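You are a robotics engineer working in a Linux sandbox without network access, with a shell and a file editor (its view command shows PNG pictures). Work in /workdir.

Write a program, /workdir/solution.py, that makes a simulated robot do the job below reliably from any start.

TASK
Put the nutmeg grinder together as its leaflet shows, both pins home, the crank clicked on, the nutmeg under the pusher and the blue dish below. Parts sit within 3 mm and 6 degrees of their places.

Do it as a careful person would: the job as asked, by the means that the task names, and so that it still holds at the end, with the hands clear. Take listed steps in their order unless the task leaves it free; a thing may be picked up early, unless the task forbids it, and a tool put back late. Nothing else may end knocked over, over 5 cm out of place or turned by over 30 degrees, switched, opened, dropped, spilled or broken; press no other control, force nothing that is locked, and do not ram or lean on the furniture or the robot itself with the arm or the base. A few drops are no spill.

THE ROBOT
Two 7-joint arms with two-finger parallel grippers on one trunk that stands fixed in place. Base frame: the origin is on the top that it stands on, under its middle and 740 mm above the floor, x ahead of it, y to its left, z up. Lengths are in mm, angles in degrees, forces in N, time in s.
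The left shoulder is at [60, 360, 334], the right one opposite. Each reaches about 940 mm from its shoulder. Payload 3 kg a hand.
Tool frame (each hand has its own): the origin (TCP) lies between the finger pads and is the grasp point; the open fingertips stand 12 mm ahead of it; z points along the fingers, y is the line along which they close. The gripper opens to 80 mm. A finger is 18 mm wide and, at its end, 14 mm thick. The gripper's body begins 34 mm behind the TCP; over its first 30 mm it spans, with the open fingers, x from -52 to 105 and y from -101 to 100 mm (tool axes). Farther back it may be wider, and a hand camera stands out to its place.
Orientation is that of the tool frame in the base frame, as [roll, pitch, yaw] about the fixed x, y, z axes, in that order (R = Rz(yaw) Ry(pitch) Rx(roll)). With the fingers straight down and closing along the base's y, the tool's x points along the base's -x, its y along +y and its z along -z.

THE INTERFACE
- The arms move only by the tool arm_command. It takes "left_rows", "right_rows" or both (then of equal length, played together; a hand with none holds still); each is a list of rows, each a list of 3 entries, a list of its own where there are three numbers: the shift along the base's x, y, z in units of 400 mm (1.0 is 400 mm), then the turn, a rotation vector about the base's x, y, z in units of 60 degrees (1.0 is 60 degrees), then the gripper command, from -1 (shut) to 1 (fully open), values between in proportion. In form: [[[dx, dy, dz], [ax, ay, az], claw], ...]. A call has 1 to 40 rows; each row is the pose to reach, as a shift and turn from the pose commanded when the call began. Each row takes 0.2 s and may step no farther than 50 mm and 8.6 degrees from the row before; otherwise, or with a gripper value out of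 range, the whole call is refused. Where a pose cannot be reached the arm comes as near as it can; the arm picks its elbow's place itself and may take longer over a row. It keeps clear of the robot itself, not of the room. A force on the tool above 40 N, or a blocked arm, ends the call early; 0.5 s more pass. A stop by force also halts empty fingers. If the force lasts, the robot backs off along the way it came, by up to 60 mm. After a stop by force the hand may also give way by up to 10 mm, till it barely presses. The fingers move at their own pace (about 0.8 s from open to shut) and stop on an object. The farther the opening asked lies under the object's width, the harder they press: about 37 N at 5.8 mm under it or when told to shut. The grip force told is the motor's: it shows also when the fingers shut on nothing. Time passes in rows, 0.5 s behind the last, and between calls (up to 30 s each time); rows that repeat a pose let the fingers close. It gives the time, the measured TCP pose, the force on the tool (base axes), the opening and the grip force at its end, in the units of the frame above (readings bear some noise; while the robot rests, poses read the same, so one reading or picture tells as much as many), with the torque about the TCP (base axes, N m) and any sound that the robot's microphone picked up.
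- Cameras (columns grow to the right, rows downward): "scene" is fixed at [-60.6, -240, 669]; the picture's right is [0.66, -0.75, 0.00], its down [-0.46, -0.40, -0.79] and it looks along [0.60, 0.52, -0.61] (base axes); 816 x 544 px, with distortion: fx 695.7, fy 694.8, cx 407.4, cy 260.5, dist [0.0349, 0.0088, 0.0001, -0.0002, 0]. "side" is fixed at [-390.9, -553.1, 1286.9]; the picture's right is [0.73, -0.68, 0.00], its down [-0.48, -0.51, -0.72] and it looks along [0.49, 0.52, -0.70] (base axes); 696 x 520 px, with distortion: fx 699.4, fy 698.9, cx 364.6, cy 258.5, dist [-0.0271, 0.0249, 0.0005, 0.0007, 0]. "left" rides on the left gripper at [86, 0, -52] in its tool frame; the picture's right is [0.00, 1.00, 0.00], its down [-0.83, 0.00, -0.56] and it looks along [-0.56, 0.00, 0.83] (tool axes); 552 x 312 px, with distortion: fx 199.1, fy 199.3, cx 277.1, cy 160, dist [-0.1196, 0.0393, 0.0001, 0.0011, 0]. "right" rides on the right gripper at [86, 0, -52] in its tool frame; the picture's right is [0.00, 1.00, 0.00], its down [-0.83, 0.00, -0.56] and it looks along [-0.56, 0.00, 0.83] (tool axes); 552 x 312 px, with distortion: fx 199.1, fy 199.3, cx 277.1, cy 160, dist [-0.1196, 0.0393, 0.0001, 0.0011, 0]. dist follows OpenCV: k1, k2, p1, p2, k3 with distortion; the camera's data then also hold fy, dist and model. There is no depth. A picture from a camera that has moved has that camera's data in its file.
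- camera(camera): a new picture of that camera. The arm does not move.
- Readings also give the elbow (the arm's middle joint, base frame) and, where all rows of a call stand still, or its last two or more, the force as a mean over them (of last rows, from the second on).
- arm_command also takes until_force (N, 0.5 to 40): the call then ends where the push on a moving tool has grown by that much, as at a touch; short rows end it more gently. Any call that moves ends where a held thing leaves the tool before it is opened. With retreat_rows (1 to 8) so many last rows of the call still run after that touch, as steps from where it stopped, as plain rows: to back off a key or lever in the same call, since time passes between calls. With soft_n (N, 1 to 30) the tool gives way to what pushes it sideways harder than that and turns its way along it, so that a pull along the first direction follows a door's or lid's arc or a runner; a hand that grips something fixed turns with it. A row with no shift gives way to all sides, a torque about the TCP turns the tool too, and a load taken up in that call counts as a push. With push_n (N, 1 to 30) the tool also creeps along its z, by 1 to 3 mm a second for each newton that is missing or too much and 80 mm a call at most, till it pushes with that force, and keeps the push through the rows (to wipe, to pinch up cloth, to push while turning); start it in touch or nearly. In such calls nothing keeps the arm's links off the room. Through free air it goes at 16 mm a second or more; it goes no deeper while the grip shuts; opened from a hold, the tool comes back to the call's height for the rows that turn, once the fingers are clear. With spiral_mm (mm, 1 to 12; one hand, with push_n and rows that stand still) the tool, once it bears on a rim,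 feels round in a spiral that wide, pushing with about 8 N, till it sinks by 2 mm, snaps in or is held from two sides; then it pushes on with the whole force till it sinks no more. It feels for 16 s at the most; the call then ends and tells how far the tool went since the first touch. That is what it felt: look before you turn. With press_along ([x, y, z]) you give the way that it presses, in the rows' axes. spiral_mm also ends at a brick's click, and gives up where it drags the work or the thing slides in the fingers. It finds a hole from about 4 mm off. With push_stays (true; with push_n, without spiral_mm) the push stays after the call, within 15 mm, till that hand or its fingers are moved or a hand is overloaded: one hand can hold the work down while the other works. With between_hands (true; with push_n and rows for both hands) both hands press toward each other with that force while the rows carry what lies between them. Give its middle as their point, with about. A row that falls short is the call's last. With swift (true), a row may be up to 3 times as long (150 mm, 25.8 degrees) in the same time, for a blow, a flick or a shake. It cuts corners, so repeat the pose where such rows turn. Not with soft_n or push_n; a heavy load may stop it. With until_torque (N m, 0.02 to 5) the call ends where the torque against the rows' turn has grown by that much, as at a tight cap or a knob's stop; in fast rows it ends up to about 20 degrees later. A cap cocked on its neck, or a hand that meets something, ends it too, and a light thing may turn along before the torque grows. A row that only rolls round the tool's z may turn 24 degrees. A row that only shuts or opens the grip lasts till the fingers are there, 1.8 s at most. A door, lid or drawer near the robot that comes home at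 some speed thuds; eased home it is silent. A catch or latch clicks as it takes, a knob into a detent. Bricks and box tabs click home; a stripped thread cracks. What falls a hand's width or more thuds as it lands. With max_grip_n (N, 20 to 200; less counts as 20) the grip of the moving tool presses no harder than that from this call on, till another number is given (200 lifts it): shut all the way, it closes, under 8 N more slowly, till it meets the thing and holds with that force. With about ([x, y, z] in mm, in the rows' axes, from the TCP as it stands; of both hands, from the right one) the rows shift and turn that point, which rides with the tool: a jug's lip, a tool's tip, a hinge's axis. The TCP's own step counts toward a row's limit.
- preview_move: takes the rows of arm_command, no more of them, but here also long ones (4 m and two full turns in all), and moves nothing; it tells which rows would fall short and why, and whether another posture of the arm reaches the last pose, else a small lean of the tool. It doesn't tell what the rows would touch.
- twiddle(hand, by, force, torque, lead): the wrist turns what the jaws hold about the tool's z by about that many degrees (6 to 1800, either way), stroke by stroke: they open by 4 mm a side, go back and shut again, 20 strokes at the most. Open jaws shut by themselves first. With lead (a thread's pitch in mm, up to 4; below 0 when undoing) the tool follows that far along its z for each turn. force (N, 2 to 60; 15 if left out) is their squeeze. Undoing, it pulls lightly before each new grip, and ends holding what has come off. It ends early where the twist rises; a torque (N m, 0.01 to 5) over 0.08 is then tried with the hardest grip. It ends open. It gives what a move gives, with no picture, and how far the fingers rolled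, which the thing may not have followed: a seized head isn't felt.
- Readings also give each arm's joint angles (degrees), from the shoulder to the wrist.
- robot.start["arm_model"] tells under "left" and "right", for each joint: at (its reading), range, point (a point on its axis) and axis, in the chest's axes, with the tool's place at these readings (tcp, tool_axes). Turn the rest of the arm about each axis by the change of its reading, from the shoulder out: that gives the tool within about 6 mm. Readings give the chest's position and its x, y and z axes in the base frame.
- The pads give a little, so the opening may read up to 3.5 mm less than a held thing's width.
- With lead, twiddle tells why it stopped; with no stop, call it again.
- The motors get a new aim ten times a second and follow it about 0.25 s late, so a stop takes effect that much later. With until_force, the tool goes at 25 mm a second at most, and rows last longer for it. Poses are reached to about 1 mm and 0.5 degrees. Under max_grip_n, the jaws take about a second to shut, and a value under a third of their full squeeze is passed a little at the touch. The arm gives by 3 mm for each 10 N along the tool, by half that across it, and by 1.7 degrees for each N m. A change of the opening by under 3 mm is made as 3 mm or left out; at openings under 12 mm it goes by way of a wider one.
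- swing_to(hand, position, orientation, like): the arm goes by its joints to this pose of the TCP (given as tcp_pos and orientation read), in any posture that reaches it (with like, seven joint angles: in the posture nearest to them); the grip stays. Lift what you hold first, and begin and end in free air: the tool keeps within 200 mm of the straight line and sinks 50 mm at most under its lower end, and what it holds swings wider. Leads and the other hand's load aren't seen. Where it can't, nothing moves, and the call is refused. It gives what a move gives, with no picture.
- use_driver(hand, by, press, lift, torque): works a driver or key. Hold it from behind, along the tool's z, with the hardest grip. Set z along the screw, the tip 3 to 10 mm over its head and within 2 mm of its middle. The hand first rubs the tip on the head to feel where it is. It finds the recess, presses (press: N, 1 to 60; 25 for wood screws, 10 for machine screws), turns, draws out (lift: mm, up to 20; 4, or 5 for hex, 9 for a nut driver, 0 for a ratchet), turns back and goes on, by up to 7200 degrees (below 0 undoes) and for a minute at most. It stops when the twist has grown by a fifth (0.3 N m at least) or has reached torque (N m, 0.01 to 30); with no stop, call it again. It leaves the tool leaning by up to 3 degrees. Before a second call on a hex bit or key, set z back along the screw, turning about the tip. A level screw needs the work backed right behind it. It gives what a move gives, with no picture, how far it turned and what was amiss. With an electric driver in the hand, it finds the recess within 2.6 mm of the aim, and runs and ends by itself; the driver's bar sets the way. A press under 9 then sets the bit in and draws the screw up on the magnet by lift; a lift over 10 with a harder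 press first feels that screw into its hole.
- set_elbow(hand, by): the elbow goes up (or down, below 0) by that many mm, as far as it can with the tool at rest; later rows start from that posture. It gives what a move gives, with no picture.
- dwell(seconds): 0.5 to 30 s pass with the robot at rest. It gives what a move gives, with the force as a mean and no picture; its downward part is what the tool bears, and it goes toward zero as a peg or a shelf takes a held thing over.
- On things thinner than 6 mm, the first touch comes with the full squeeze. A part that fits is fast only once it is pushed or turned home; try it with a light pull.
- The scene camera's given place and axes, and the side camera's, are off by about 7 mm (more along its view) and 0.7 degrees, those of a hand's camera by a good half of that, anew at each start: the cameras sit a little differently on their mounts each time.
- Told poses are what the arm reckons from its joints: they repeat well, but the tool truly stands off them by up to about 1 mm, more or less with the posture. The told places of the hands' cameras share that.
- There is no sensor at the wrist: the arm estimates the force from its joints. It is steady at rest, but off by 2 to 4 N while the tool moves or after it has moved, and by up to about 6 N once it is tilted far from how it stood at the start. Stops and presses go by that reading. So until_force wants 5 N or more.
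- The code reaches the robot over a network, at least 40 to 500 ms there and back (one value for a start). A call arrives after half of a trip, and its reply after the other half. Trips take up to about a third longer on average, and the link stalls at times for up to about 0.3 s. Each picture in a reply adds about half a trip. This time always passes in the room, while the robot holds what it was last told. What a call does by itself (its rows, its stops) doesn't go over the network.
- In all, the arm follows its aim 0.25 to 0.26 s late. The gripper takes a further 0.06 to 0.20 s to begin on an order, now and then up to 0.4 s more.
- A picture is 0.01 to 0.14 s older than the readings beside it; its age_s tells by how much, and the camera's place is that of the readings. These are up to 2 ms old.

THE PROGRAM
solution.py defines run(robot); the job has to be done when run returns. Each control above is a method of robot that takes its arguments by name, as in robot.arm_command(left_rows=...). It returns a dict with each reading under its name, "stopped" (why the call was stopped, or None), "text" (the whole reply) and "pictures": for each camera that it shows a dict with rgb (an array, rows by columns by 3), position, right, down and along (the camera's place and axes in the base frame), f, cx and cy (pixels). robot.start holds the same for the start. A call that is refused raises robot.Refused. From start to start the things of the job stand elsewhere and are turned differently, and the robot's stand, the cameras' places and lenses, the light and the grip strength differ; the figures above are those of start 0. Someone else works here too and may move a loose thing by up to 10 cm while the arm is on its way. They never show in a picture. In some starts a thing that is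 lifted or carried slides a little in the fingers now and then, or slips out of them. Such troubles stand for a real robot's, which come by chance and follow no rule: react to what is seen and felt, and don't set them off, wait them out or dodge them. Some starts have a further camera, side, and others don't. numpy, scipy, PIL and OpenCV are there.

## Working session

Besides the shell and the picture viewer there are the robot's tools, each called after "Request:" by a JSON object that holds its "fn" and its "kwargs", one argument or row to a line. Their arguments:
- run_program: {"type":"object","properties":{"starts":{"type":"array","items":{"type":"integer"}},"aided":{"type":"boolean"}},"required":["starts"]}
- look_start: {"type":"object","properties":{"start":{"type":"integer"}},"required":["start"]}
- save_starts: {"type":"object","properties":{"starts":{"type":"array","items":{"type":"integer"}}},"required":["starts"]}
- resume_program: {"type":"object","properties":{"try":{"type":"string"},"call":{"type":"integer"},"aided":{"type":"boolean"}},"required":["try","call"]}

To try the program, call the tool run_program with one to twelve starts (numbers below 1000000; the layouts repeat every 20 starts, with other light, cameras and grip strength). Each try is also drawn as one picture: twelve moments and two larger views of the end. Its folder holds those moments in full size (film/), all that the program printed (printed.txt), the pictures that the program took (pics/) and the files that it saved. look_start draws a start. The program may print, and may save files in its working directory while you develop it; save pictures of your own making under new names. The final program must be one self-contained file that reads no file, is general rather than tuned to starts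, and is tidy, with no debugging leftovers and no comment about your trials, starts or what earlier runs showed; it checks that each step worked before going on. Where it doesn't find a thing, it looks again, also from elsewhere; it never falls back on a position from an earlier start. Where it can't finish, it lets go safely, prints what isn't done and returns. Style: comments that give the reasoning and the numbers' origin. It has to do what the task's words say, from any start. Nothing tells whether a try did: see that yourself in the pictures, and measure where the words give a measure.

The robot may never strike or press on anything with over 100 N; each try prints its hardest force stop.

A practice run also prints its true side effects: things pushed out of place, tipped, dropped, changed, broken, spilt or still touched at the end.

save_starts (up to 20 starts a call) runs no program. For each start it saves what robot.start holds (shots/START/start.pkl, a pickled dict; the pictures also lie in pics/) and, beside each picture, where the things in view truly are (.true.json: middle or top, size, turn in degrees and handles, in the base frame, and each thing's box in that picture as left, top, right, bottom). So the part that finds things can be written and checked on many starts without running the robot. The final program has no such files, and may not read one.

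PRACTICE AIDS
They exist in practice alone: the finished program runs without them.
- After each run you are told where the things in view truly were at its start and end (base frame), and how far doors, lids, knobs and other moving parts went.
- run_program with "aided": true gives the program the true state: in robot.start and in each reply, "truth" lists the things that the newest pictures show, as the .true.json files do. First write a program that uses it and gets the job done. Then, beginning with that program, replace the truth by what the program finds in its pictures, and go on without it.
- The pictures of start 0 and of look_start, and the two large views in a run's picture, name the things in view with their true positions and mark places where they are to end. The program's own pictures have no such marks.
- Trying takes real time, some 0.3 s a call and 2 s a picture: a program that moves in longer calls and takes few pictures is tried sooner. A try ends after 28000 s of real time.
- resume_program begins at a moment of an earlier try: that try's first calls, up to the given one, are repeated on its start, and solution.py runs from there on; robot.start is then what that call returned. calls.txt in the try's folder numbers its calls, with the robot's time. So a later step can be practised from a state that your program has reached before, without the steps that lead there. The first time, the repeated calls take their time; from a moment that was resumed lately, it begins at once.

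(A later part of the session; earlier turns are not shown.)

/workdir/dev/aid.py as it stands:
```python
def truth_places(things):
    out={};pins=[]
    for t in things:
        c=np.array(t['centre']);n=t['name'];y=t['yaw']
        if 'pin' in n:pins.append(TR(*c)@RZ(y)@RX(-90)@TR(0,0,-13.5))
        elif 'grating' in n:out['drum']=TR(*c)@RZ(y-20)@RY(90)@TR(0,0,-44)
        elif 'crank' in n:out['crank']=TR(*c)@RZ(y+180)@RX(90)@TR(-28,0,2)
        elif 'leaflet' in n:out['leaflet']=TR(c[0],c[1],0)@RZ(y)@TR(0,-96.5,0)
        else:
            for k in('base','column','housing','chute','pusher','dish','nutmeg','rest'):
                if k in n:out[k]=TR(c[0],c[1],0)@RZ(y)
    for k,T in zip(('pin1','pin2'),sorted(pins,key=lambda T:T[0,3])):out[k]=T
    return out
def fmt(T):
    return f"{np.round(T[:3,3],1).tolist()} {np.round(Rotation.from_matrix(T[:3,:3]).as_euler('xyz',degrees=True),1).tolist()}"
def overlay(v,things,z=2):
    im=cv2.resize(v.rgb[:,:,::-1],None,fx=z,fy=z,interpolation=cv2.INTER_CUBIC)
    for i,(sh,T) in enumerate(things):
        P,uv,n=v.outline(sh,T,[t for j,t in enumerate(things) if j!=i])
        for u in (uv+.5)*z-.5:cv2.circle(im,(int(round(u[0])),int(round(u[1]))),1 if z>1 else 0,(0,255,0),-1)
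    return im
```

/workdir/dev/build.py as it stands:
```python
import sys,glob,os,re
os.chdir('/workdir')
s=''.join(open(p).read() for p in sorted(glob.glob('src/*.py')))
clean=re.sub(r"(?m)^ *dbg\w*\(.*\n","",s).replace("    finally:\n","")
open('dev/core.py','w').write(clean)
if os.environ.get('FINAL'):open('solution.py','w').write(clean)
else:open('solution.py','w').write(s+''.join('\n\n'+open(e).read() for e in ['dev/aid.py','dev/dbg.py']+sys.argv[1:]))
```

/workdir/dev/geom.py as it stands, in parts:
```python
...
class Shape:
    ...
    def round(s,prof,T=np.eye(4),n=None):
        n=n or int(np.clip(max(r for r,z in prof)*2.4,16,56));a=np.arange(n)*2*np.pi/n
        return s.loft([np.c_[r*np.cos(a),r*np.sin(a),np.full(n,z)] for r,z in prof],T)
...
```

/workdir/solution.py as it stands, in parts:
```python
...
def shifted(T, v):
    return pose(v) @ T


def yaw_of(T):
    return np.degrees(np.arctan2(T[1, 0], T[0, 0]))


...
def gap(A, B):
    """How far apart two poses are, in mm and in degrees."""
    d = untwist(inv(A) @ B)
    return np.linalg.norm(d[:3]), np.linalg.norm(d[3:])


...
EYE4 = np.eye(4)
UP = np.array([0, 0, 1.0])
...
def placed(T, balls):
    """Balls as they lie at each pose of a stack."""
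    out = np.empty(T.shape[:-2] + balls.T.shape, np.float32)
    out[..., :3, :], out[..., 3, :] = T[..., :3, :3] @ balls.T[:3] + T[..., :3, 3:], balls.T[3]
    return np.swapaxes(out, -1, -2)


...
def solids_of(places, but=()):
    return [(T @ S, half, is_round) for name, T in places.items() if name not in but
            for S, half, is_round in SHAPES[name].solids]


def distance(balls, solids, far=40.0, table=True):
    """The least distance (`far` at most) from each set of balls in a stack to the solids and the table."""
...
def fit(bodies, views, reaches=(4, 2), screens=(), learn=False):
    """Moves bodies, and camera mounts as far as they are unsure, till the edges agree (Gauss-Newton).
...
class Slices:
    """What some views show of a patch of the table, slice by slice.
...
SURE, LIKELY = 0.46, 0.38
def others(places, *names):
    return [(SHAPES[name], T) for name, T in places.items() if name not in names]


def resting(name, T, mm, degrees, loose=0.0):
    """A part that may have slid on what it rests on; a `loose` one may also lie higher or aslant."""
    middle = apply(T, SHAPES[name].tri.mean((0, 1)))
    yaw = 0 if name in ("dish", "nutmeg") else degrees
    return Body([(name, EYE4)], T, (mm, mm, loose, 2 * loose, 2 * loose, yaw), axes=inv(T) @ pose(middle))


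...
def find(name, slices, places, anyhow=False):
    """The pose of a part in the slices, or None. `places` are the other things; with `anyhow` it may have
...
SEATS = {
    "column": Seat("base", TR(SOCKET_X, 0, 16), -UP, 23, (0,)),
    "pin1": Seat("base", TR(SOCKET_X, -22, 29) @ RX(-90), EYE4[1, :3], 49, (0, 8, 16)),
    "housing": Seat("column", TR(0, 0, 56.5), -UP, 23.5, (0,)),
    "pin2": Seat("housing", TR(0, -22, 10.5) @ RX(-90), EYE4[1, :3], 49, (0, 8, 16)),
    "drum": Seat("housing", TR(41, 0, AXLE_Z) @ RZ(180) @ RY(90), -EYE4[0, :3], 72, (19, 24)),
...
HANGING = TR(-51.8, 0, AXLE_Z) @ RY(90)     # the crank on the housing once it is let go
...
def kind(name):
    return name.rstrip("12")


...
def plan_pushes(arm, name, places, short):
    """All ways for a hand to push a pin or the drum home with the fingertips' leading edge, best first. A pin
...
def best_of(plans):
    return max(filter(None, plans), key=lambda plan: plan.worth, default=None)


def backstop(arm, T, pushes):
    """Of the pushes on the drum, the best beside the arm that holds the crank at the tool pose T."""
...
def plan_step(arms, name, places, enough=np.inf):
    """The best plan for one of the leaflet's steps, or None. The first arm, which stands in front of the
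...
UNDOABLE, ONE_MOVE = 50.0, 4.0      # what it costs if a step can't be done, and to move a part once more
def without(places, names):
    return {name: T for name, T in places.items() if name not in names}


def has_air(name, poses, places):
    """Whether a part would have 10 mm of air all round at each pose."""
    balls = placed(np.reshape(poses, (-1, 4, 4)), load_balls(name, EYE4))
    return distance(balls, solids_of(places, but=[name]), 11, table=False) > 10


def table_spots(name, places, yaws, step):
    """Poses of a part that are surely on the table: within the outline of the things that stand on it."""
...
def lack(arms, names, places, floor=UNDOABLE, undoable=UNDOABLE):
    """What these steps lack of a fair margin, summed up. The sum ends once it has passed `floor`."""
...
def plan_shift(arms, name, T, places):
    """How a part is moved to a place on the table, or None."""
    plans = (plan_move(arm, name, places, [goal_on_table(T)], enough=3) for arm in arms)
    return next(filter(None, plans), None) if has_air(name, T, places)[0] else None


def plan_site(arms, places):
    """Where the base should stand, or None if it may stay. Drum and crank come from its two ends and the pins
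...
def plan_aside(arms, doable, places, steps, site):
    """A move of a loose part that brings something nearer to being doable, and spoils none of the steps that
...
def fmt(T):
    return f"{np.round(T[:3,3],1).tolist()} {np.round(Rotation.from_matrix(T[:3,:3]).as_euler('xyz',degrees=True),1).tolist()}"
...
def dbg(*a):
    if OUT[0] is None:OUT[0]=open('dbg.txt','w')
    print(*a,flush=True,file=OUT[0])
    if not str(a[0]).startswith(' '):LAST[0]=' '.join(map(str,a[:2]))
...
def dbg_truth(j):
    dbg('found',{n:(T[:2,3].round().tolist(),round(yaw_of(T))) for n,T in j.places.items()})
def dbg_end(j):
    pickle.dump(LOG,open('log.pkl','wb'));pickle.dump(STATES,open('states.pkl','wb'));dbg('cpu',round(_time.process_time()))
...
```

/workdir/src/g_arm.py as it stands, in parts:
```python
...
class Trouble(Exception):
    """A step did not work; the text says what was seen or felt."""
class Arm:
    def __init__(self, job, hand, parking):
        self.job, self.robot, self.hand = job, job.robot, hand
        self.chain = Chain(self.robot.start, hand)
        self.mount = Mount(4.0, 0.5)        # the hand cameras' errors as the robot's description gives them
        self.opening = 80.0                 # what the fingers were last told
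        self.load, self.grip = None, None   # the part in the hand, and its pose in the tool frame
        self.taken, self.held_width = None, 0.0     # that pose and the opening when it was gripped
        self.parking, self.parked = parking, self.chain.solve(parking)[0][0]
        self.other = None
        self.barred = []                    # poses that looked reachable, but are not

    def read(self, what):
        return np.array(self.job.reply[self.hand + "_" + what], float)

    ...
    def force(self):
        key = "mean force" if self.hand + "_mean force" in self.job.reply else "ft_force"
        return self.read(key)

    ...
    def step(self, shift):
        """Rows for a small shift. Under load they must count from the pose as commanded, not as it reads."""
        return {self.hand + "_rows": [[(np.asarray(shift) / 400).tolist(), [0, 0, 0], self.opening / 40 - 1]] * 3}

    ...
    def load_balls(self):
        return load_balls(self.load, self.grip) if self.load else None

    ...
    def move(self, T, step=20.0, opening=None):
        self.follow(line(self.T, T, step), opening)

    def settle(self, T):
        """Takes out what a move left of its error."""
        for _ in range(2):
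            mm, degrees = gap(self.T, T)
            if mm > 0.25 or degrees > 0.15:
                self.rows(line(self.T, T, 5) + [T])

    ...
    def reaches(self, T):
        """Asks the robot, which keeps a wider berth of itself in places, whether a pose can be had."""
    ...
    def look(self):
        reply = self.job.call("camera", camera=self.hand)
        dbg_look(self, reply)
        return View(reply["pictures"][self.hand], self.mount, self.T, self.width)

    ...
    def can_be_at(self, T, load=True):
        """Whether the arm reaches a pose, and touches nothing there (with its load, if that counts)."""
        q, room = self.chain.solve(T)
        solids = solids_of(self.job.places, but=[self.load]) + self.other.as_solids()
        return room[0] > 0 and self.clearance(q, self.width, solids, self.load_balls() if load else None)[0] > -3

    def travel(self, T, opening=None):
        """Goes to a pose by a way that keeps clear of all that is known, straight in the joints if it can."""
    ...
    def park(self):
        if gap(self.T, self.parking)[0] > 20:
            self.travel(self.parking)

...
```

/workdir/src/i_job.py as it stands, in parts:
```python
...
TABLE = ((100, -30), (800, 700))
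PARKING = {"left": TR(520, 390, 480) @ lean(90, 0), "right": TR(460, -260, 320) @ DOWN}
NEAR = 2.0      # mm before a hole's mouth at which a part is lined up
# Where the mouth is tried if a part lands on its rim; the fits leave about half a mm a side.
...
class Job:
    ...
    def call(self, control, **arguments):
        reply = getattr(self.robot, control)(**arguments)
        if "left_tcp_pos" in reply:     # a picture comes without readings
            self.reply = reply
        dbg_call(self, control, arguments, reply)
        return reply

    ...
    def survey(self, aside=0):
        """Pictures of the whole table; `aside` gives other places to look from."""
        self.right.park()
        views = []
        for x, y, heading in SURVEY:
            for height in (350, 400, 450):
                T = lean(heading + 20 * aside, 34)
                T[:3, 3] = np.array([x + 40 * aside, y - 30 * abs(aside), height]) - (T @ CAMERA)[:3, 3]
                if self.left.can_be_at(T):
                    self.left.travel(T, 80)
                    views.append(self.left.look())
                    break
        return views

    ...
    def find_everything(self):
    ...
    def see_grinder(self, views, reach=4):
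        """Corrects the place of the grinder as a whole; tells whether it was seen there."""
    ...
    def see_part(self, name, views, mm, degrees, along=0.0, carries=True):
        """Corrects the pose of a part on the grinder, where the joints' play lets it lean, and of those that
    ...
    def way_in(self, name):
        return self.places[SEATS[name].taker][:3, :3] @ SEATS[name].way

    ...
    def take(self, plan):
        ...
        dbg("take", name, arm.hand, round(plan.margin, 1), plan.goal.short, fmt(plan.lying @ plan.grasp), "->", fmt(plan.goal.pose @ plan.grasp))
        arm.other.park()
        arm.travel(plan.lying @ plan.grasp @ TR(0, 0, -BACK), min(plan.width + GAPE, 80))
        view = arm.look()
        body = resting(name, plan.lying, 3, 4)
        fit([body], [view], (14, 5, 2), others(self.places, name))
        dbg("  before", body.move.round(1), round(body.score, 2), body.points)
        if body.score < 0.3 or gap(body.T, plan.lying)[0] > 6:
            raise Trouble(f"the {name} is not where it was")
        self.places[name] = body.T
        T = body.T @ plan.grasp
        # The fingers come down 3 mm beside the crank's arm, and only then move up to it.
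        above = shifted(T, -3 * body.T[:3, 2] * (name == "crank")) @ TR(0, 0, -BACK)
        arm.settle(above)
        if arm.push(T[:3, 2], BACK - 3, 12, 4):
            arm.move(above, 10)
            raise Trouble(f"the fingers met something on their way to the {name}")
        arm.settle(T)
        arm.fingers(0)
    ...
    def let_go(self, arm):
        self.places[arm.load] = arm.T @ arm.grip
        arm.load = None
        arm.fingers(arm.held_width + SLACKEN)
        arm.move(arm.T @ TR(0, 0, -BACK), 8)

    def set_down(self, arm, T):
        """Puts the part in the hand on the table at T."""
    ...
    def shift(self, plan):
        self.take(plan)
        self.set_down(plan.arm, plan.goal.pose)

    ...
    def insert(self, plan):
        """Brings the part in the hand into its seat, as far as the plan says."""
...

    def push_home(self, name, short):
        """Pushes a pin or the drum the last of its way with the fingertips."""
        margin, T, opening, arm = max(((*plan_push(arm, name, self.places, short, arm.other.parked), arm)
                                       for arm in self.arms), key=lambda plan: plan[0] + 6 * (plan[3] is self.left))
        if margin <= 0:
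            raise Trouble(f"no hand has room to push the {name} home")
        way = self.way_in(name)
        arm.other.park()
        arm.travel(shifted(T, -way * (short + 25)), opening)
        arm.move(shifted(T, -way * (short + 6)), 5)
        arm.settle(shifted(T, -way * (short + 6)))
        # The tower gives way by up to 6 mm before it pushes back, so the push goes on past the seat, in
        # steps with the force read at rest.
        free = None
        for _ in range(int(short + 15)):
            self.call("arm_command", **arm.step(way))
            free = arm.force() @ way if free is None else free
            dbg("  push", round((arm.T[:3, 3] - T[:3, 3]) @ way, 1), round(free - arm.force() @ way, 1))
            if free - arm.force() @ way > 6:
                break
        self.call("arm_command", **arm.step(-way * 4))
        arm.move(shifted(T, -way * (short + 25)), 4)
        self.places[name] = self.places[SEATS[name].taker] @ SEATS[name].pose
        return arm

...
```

```bash
cd /workdir; cat > /tmp/p.py <<'EOF'
import re
s=open('src/i_job.py').read()
a=s.index('    def push_home(self, name, short):')
s=s[:a]+'''    def choose_push(self, name, short):
        for _ in range(8):
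            push = best_of(push._replace(worth=push.worth - cost) for arm, cost in zip(self.arms, (0, 4))
                           for push in plan_pushes(arm, name, self.places, short))
            if push and push.arm.reaches(push.pose):
                return push
        raise Trouble(f"no hand has room to push the {name} home")

    def push_home(self, name):
        """Pushes a pin or the drum the last of its way with the fingertips; gives the arm that did it."""
        way = self.way_in(name)
        short = max((self.seat(name) - self.places[name])[:3, 3] @ way, 0) + 2
        _, _, arm, T, opening = self.choose_push(name, short)
        arm.travel(shifted(T, -way * (short + 25)), opening)
        arm.move(shifted(T, -way * (short + 6)), 5)
        arm.settle(shifted(T, -way * (short + 6)))
        # The tower gives way by up to 6 mm before it pushes back, so the push goes on past the seat, in
        # steps with the force read at rest.
        free = None
        for _ in range(int(short + 15)):
            self.call("arm_command", **arm.step(way))
            free = arm.force() @ way if free is None else free
            dbg("  push", round((arm.T[:3, 3] - T[:3, 3]) @ way, 1), round(free - arm.force() @ way, 1))
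            if free - arm.force() @ way > 6:
                break
        left = (T[:3, 3] - arm.T[:3, 3]) @ way
        dbg("  pushed", arm.hand, round(-left, 1), round(free - arm.force() @ way, 1))
        self.call("arm_command", **arm.step(-way * 4))
        arm.move(shifted(T, -way * (short + 25)), 4)
        self.places[name] = shifted(self.seat(name), -way * max(left - 1, 0))
        return arm

    def back_up(self, plan):
        """Sets the other hand's fingertips 2 mm before the drum's rim, since the crank would push it out."""
        helper, way = plan.arm.other, self.way_in("drum")
        pushes = plan_pushes(helper, "drum", without(self.places, ["crank"]), 0)
        push = pushes and backstop(plan.arm, plan.goal.pose @ inv(plan.arm.grip), pushes)
        if not push:
            raise Trouble("no hand has room to hold the drum in")
        helper.travel(shifted(push.pose, -way * 25), push.opening)
        helper.move(shifted(push.pose, -way * 2), 4)
        helper.settle(shifted(push.pose, -way * 2))

    def click(self, arm):
        """Both hands close in till the crank snaps on, which takes 10 to 18 N."""
        helper, way = arm.other, self.way_in("crank")
        free, clicked, pressed = arm.force() @ way, False, 0
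        for _ in range(16):
            reply = self.call("arm_command", **arm.step(way), **helper.step(-way))
            clicked, pressed = "snap" in reply["text"] or "click" in reply["text"], free - arm.force() @ way
            dbg("  click", clicked, round(pressed, 1), round(helper.force() @ way, 1), fmt(inv(self.places["housing"]) @ arm.T @ arm.grip))
            if clicked or pressed > 27 or reply["stopped"]:
                break
        # The arms give by up to 3 mm for 10 N; that is taken back before anything lets go.
        ease = 0.2 * max(pressed, 0) + 0.5
        self.call("arm_command", **arm.step(-way * ease), **helper.step(way * ease))
        helper.move(shifted(helper.T, way * 25), 4)
        helper.park()
        if not clicked:
            raise Trouble("the crank did not click")

    # Steps -----------------------------------------------------------------

    def seat(self, name):
        return self.places[SEATS[name].taker] @ (HANGING if name == "crank" else SEATS[name].pose)

    def misfit(self, name):
        """How far a part is from its seat: in mm, and in degrees other than about a round part's axis."""
        seat, T = self.seat(name), self.places[name]
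        slant = np.degrees(np.arccos(np.clip(seat[:3, 2] @ T[:3, 2], -1, 1)))
        return gap(seat, T)[0], slant if name in ("drum", "crank", "dish", "nutmeg") else gap(seat, T)[1]

    def steps_left(self):
        return [name for name in SEATS if name not in self.built]

    def plan(self, planner, site):
        """What a planner gives for the present places, once the robot has confirmed its reach. If it gives
        nothing, loose parts are set aside, with the base's `site` kept free."""
        for _ in range(14):
            plan = planner(self.places)
            if plan is None:
                aside = plan_aside(self.arms, planner, self.places, self.steps_left(), site)
                if aside is None:
                    break
                if self.confirmed(aside):
                    self.shift(aside)
            elif plan is True or self.confirmed(plan):
                return plan
        raise Trouble("the hands have no room for it")

    def confirmed(self, plan):
        return all(plan.arm.reaches(T @ plan.grasp) for T in (plan.lying, plan.goal.pose))

    def make_room(self):
        """Turns the base to face the hands, and moves parts that could not be reached when their turn comes."""
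        site = plan_site(self.arms, self.places)
        if site is not None:
            self.shift(self.plan(lambda places: plan_shift(self.arms, "base", site, places), site))
        for name in SEATS:
            self.plan(lambda places: lack(self.arms, [name], places) < UNDOABLE or None, self.places["base"])

    def bring(self, name):
        """Takes a part to its seat, or as near to it as the fingers can go, and lets go of it."""
        plan = self.plan(lambda places: plan_step(self.arms, name, places), self.places["base"])
        arm, way = plan.arm, self.way_in(name)
        self.take(plan)
        try:
            self.insert(plan)
            if name == "crank":
                self.click(arm)
        except Trouble:
            if arm.load and gap(arm.T @ arm.grip, plan.goal.pose)[0] < plan.goal.length + 12:
                to_go = (plan.goal.pose - arm.T @ arm.grip)[:3, 3] @ way
                arm.move(shifted(arm.T, -way * (plan.goal.length + 12 - to_go)), 4)
            raise
        self.let_go(arm)
        self.built.append(name)
        self.places[name] = shifted(self.seat(name), -way * plan.goal.short * (way[2] > -0.5))
        return arm

    def do_step(self, name):
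        arm = self.left if name in self.built else self.bring(name)
        if kind(name) in ("pin", "drum"):
            self.see_tower([arm.look()], name, 3)
            arm = self.push_home(name)
        score = self.see_tower([arm.look()], name, 2)
        dbg("done", name, score, np.round(self.misfit(name), 1), self.reply["time"])

    def see_tower(self, views, name, along):
        self.see_grinder(views)
        for part in ("column", "housing"):
            if part in self.built and part != name:
                self.see_part(part, views, 1.5, 1.2)
        return self.see_part(name, views, 1.2, 1.5, along)

    def look_round(self, aside):
        """Looks whether all things are where they were, and searches for those that are not."""
        views = self.survey(aside)
        on_table = [name for name in ["base"] + self.steps_left() if name not in (self.left.load, self.right.load)]
        for name in on_table:
            if name == "base":
                if not self.see_grinder(views):
                    self.lost.add(name)
            elif name not in self.lost:
                body = resting(name, self.places[name], 3, 4)
                fit([body], views, (3,), others(self.places, name))
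                dbg("  still", name, round(body.score, 2), body.points)
                if body.score < LIKELY - 0.05:
                    self.lost.add(name)
        for aside in (None, aside + 1, aside - 1):
            if not self.lost:
                return
            views += self.survey(aside) if aside is not None else []
            slices = Slices(views, *TABLE, 1.5)
            for name in sorted(self.lost):
                group = self.built if name == "base" else [name]
                T = find(name, slices, without(self.places, self.lost | set(group)), anyhow=True)
                dbg("refound", name, T is not None and fmt(T), "was", fmt(self.places[name]))
                if T is not None:
                    moved = T @ inv(self.places[name])
                    self.places.update({part: moved @ self.places[part] for part in group})
                    self.lost.remove(name)
        if self.lost:
            raise Trouble("not found: " + ", ".join(sorted(self.lost)))

    def put_back(self, arm):
        """Sets down what a hand holds: where it came from, or else on the nearest free spot."""
        name, rest = arm.load, without(self.places, [arm.load])
        spots = table_spots(name, {**rest, name: arm.source}, yaw_of(arm.T @ arm.grip) + np.arange(0, 360, 45), 30)
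        spots = sorted(spots[has_air(name, spots, rest)], key=lambda T: sum(gap(T, arm.source)))
        if distance(placed(arm.source[None], load_balls(name, EYE4)), solids_of(rest, but=["rest"]), table=False)[0] > 0:
            spots.insert(0, arm.source)
        for T in spots[:200]:
            if arm.can_be_at(T @ inv(arm.grip), load=False) and arm.can_be_at(shifted(T, UP * 17) @ inv(arm.grip), load=False):
                return self.set_down(arm, T)
        raise Trouble(f"there is no place to set the {name} down")

    def attempt(self, what, step, *arguments):
        """Does a step. If it fails, all is looked at anew, the hands are emptied, and it is tried again."""
        for tries in range(TRIES):
            try:
                if tries:
                    self.look_round((tries - 1) % 2)
                    for arm in self.arms:
                        if arm.load:
                            self.put_back(arm)
                return step(*arguments)
            except (Trouble, self.robot.Refused) as trouble:
                print(f"{what}: {trouble}")
                dbg("TROUBLE", what, trouble, self.calls)
        raise Trouble(f"{what} failed {TRIES} times")

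    def work(self):
        self.find_everything()
        dbg_truth(self)
        self.attempt("making room", self.make_room)
        for name in SEATS:
            self.attempt(name, self.do_step, name)
        for arm in self.arms:
            arm.park()


def run(robot):
    job = Job(robot)
    try:
        job.work()
    except Trouble as trouble:
        print("Not finished:", trouble)
    finally:
        dbg_end(job)
'''
s=s.replace('''NEAR = 2.0 ''','''TRIES = 5
NEAR = 2.0 ''')
s=s.replace("self.left.travel(T, 80)","self.left.travel(T, None if self.left.load else 80)")
s=s.replace('''            raise Trouble(f"the {name} is not where it was")
        self.places[name] = body.T
        T = body.T @ plan.grasp''','''            self.lost.add(name)
            raise Trouble(f"the {name} is not where it was")
        self.places[name] = arm.source = body.T
        T = body.T @ plan.grasp''')
open('src/i_job.py','w').write(s)
s=open('src/g_arm.py').read()
s=s.replace('''        self.parking, self.parked =''','''        self.source = None                  # where it lay before
        self.parking, self.parked =''')
open('src/g_arm.py','w').write(s)
EOF
python3 /tmp/p.py; python3 dev/build.py; python3 -c "import solution"; python3 -m pyflakes solution.py 2>&1 | head
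```

```text
python3.13: No module named pyflakes
```

Request:
{"fn": "run_program", "kwargs": {
  "starts": [5,0,2,7],
  "aided": true
}}

```text
start 5: the program crashed; ended at 97 s after 45 calls; force stops 0; side effects: none; picture: runs/040_start5/film.png
truly, at the start (base frame, mm): iron grinder base middle [465.0, 355.0, 20.0], turned 2.0 degrees; square column middle [209.0, 343.0, 40.0], turned 177.0 degrees; lock pin middle [382.0, 156.0, 19.0], turned -2.0 degrees; grinder housing middle [313.0, 404.0, 47.0], turned -64.0 degrees; lock pin middle [432.0, 155.0, 19.0], turned -2.0 degrees; grating drum middle [507.0, 167.0, 39.0], turned -161.0 degrees; feed chute middle [325.0, 322.0, 21.0], turned 75.0 degrees; round nutmeg middle [532.0, 270.0, 11.0], turned 108.0 degrees; wooden pusher middle [588.0, 416.0, 30.0], turned -3.0 degrees; blue catch dish middle [625.0, 311.0, 12.0], turned -129.0 degrees; red grinder crank middle [246.0, 227.0, 14.0], turned -91.0 degrees; grinder leaflet middle [398.0, 576.0, 133.0], turned 2.0 degrees; drum rest middle [447.0, 169.0, 11.0], turned -2.0 degrees
truly, at the end (base frame, mm): iron grinder base middle [473.0, 412.0, 20.0], turned -20.0 degrees; square column middle [209.0, 343.0, 40.0], turned 177.0 degrees; lock pin middle [382.0, 156.0, 19.0], turned -2.0 degrees; grinder housing middle [313.0, 404.0, 47.0], turned -64.0 degrees; lock pin middle [432.0, 155.0, 19.0], turned -2.0 degrees; grating drum middle [507.0, 167.0, 39.0], turned -161.0 degrees; feed chute middle [325.0, 322.0, 21.0], turned 75.0 degrees; round nutmeg middle [532.0, 270.0, 11.0], turned 108.0 degrees; wooden pusher middle [588.0, 416.0, 30.0], turned -3.0 degrees; blue catch dish middle [625.0, 311.0, 12.0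], turned -129.0 degrees; red grinder crank middle [246.0, 227.0, 14.0], turned -91.0 degrees; drum rest middle [447.0, 169.0, 11.0], turned -2.0 degrees; grinder leaflet middle [398.0, 593.0, 133.0], turned 3.0 degrees
Traceback (most recent call last):
  File "solution.py", line 1889, in run
    job.work()
    ~~~~~~~~^^
  File "solution.py", line 1879, in work
    self.attempt("making room", self.make_room)
    ~~~~~~~~~~~~^^^^^^^^^^^^^^^^^^^^^^^^^^^^^^^
  File "solution.py", line 1870, in attempt
    return step(*arguments)
  File "solution.py", line 1783, in make_room
    self.plan(lambda places: lack(self.arms, [name], places) < UNDOABLE or None, self.places["base"])
    ~~~~~~~~~^^^^^^^^^^^^^^^^^^^^^^^^^^^^^^^^^^^^^^^^^^^^^^^^^^^^^^^^^^^^^^^^^^^^^^^^^^^^^^^^^^^^^^^^
  File "solution.py", line 1770, in plan
    elif plan is True or self.confirmed(plan):
                         ~~~~~~~~~~~~~~^^^^^^
  File "solution.py", line 1775, in confirmed
    return all(plan.arm.reaches(T @ plan.grasp) for T in (plan.lying, plan.goal.pose))
                                                          ^^^^^^^^^^
AttributeError: 'numpy.bool' object has no attribute 'lying'

start 0: the program crashed; ended at 92 s after 45 calls; force stops 0; side effects: none; picture: runs/040_start0/film.png
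truly, at the start (base frame, mm): iron grinder base middle [438.0, 352.0, 20.0], turned 0.0 degrees; square column middle [305.0, 348.0, 40.0], turned 3.0 degrees; lock pin middle [385.0, 148.0, 19.0], turned 11.0 degrees; grinder housing middle [184.0, 179.0, 47.0], turned -108.0 degrees; lock pin middle [434.0, 157.0, 19.0], turned 11.0 degrees; grating drum middle [505.0, 185.0, 39.0], turned -149.0 degrees; feed chute middle [656.0, 302.0, 21.0], turned 90.0 degrees; round nutmeg middle [228.0, 291.0, 11.0], turned 177.0 degrees; wooden pusher middle [355.0, 443.0, 30.0], turned 177.0 degrees; blue catch dish middle [568.0, 309.0, 12.0], turned -136.0 degrees; red grinder crank middle [265.0, 178.0, 14.0], turned -90.0 degrees; grinder leaflet middle [452.0, 581.0, 133.0], turned 0.0 degrees; drum rest middle [446.0, 174.0, 11.0], turned 11.0 degrees
truly, at the end (base frame, mm): iron grinder base middle [438.0, 352.0, 20.0], turned 0.0 degrees; square column middle [305.0, 348.0, 40.0], turned 3.0 degrees; lock pin middle [385.0, 148.0, 19.0], turned 11.0 degrees; grinder housing middle [184.0, 179.0, 47.0], turned -108.0 degrees; lock pin middle [434.0, 157.0, 19.0], turned 11.0 degrees; grating drum middle [505.0, 185.0, 39.0], turned -149.0 degrees; feed chute middle [656.0, 302.0, 21.0], turned 90.0 degrees; round nutmeg middle [228.0, 291.0, 11.0], turned 177.0 degrees; wooden pusher middle [355.0, 443.0, 30.0], turned 177.0 degrees; blue catch dish middle [568.0, 309.0, 12.0], turned -136.0 degrees; red grinder crank middle [265.0, 178.0, 14.0], turned -90.0 degrees; drum rest middle [446.0, 174.0, 11.0], turned 11.0 degrees; grinder leaflet middle [452.0, 581.0, 133.0], turned 0.0 degrees
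Traceback (most recent call last):
  File "solution.py", line 1889, in run
    job.work()
    ~~~~~~~~^^
  File "solution.py", line 1879, in work
    self.attempt("making room", self.make_room)
    ~~~~~~~~~~~~^^^^^^^^^^^^^^^^^^^^^^^^^^^^^^^
  File "solution.py", line 1870, in attempt
    return step(*arguments)
  File "solution.py", line 1783, in make_room
    self.plan(lambda places: lack(self.arms, [name], places) < UNDOABLE or None, self.places["base"])
    ~~~~~~~~~^^^^^^^^^^^^^^^^^^^^^^^^^^^^^^^^^^^^^^^^^^^^^^^^^^^^^^^^^^^^^^^^^^^^^^^^^^^^^^^^^^^^^^^^
  File "solution.py", line 1770, in plan
    elif plan is True or self.confirmed(plan):
                         ~~~~~~~~~~~~~~^^^^^^
  File "solution.py", line 1775, in confirmed
    return all(plan.arm.reaches(T @ plan.grasp) for T in (plan.lying, plan.goal.pose))
                                                          ^^^^^^^^^^
AttributeError: 'numpy.bool' object has no attribute 'lying'

start 2: the program ran to its end; ended at 1110 s after 814 calls; force stops 0; side effects: grater drum is still touched; picture: runs/040_start2/film.png
truly, at the start (base frame, mm): iron grinder base middle [365.0, 346.0, 20.0], turned 139.0 degrees; square column middle [198.0, 375.0, 40.0], turned -179.0 degrees; lock pin middle [412.0, 158.0, 19.0], turned 2.0 degrees; grinder housing middle [173.0, 231.0, 47.0], turned -96.0 degrees; lock pin middle [462.0, 159.0, 19.0], turned 2.0 degrees; grating drum middle [537.0, 176.0, 39.0], turned -158.0 degrees; feed chute middle [638.0, 117.0, 21.0], turned -89.0 degrees; round nutmeg middle [170.0, 134.0, 11.0], turned 114.0 degrees; wooden pusher middle [689.0, 405.0, 30.0], turned -67.0 degrees; blue catch dish middle [618.0, 364.0, 12.0], turned -168.0 degrees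; red grinder crank middle [263.0, 152.0, 14.0], turned -89.0 degrees; grinder leaflet middle [452.0, 560.0, 133.0], turned 0.0 degrees; drum rest middle [477.0, 174.0, 11.0], turned 2.0 degrees
truly, at the end (base frame, mm): iron grinder base middle [379.0, 336.0, 20.0], turned -9.0 degrees; square column middle [345.0, 340.0, 56.0], turned 171.0 degrees; lock pin middle [345.0, 338.0, 83.0], turned -9.0 degrees; grinder housing middle [372.0, 432.0, 38.0], turned -4.0 degrees; lock pin middle [344.0, 331.0, 29.0], turned -8.0 degrees; grating drum middle [428.0, 330.0, 126.0], turned -92.0 degrees; feed chute middle [638.0, 117.0, 21.0], turned -89.0 degrees; round nutmeg middle [170.0, 134.0, 11.0], turned 114.0 degrees; wooden pusher middle [689.0, 405.0, 30.0], turned -67.0 degrees; blue catch dish middle [618.0, 364.0, 12.0], turned -168.0 degrees; red grinder crank middle [263.0, 152.0, 14.0], turned -89.0 degrees; drum rest middle [478.0, 176.0, 11.0], turned 3.0 degrees; grinder leaflet middle [452.0, 564.0, 133.0], turned -1.0 degrees
pin1: the pin1 does not go in
housing: the housing does not go in
pin2: the grinder is not where it was
drum: the grinder is not where it was
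drum: the grinder is not where it was
drum: the grinder is not where it was
drum: the grinder is not where it was
drum: the grinder is not where it was
Not finished: drum failed 5 times

start 7: the program crashed; ended at 218 s after 106 calls; force stops 0; side effects: none; picture: runs/040_start7/film.png
truly, at the start (base frame, mm): iron grinder base middle [425.0, 376.0, 20.0], turned -10.0 degrees; square column middle [271.0, 382.0, 40.0], turned 24.0 degrees; lock pin middle [385.0, 147.0, 19.0], turned -1.0 degrees; grinder housing middle [219.0, 306.0, 47.0], turned -47.0 degrees; lock pin middle [435.0, 146.0, 19.0], turned -1.0 degrees; grating drum middle [510.0, 159.0, 39.0], turned -161.0 degrees; feed chute middle [405.0, 264.0, 21.0], turned 175.0 degrees; round nutmeg middle [330.0, 278.0, 11.0], turned -146.0 degrees; wooden pusher middle [545.0, 280.0, 30.0], turned -38.0 degrees; blue catch dish middle [656.0, 344.0, 12.0], turned 180.0 degrees; red grinder crank middle [243.0, 161.0, 14.0], turned -86.0 degrees; grinder leaflet middle [433.0, 570.0, 133.0], turned 0.0 degrees; drum rest middle [450.0, 160.0, 11.0], turned -1.0 degrees
truly, at the end (base frame, mm): iron grinder base middle [480.0, 384.0, 20.0], turned -11.0 degrees; square column middle [271.0, 382.0, 40.0], turned 24.0 degrees; lock pin middle [385.0, 147.0, 19.0], turned -1.0 degrees; grinder housing middle [219.0, 306.0, 47.0], turned -47.0 degrees; lock pin middle [435.0, 146.0, 19.0], turned -1.0 degrees; grating drum middle [510.0, 159.0, 39.0], turned -161.0 degrees; feed chute middle [480.0, 253.0, 21.0], turned 90.0 degrees; round nutmeg middle [330.0, 278.0, 11.0], turned -146.0 degrees; wooden pusher middle [545.0, 280.0, 30.0], turned -38.0 degrees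; blue catch dish middle [656.0, 344.0, 12.0], turned 180.0 degrees; red grinder crank middle [243.0, 161.0, 14.0], turned -86.0 degrees; drum rest middle [450.0, 160.0, 11.0], turned -1.0 degrees; grinder leaflet middle [433.0, 570.0, 133.0], turned 0.0 degrees
making room: the chute slipped out of the fingers
Traceback (most recent call last):
  File "solution.py", line 1889, in run
    job.work()
    ~~~~~~~~^^
  File "solution.py", line 1879, in work
    self.attempt("making room", self.make_room)
    ~~~~~~~~~~~~^^^^^^^^^^^^^^^^^^^^^^^^^^^^^^^
  File "solution.py", line 1870, in attempt
    return step(*arguments)
  File "solution.py", line 1783, in make_room
    self.plan(lambda places: lack(self.arms, [name], places) < UNDOABLE or None, self.places["base"])
    ~~~~~~~~~^^^^^^^^^^^^^^^^^^^^^^^^^^^^^^^^^^^^^^^^^^^^^^^^^^^^^^^^^^^^^^^^^^^^^^^^^^^^^^^^^^^^^^^^
  File "solution.py", line 1770, in plan
    elif plan is True or self.confirmed(plan):
                         ~~~~~~~~~~~~~~^^^^^^
  File "solution.py", line 1775, in confirmed
    return all(plan.arm.reaches(T @ plan.grasp) for T in (plan.lying, plan.goal.pose))
                                                          ^^^^^^^^^^
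AttributeError: 'numpy.bool' object has no attribute 'lying'
```

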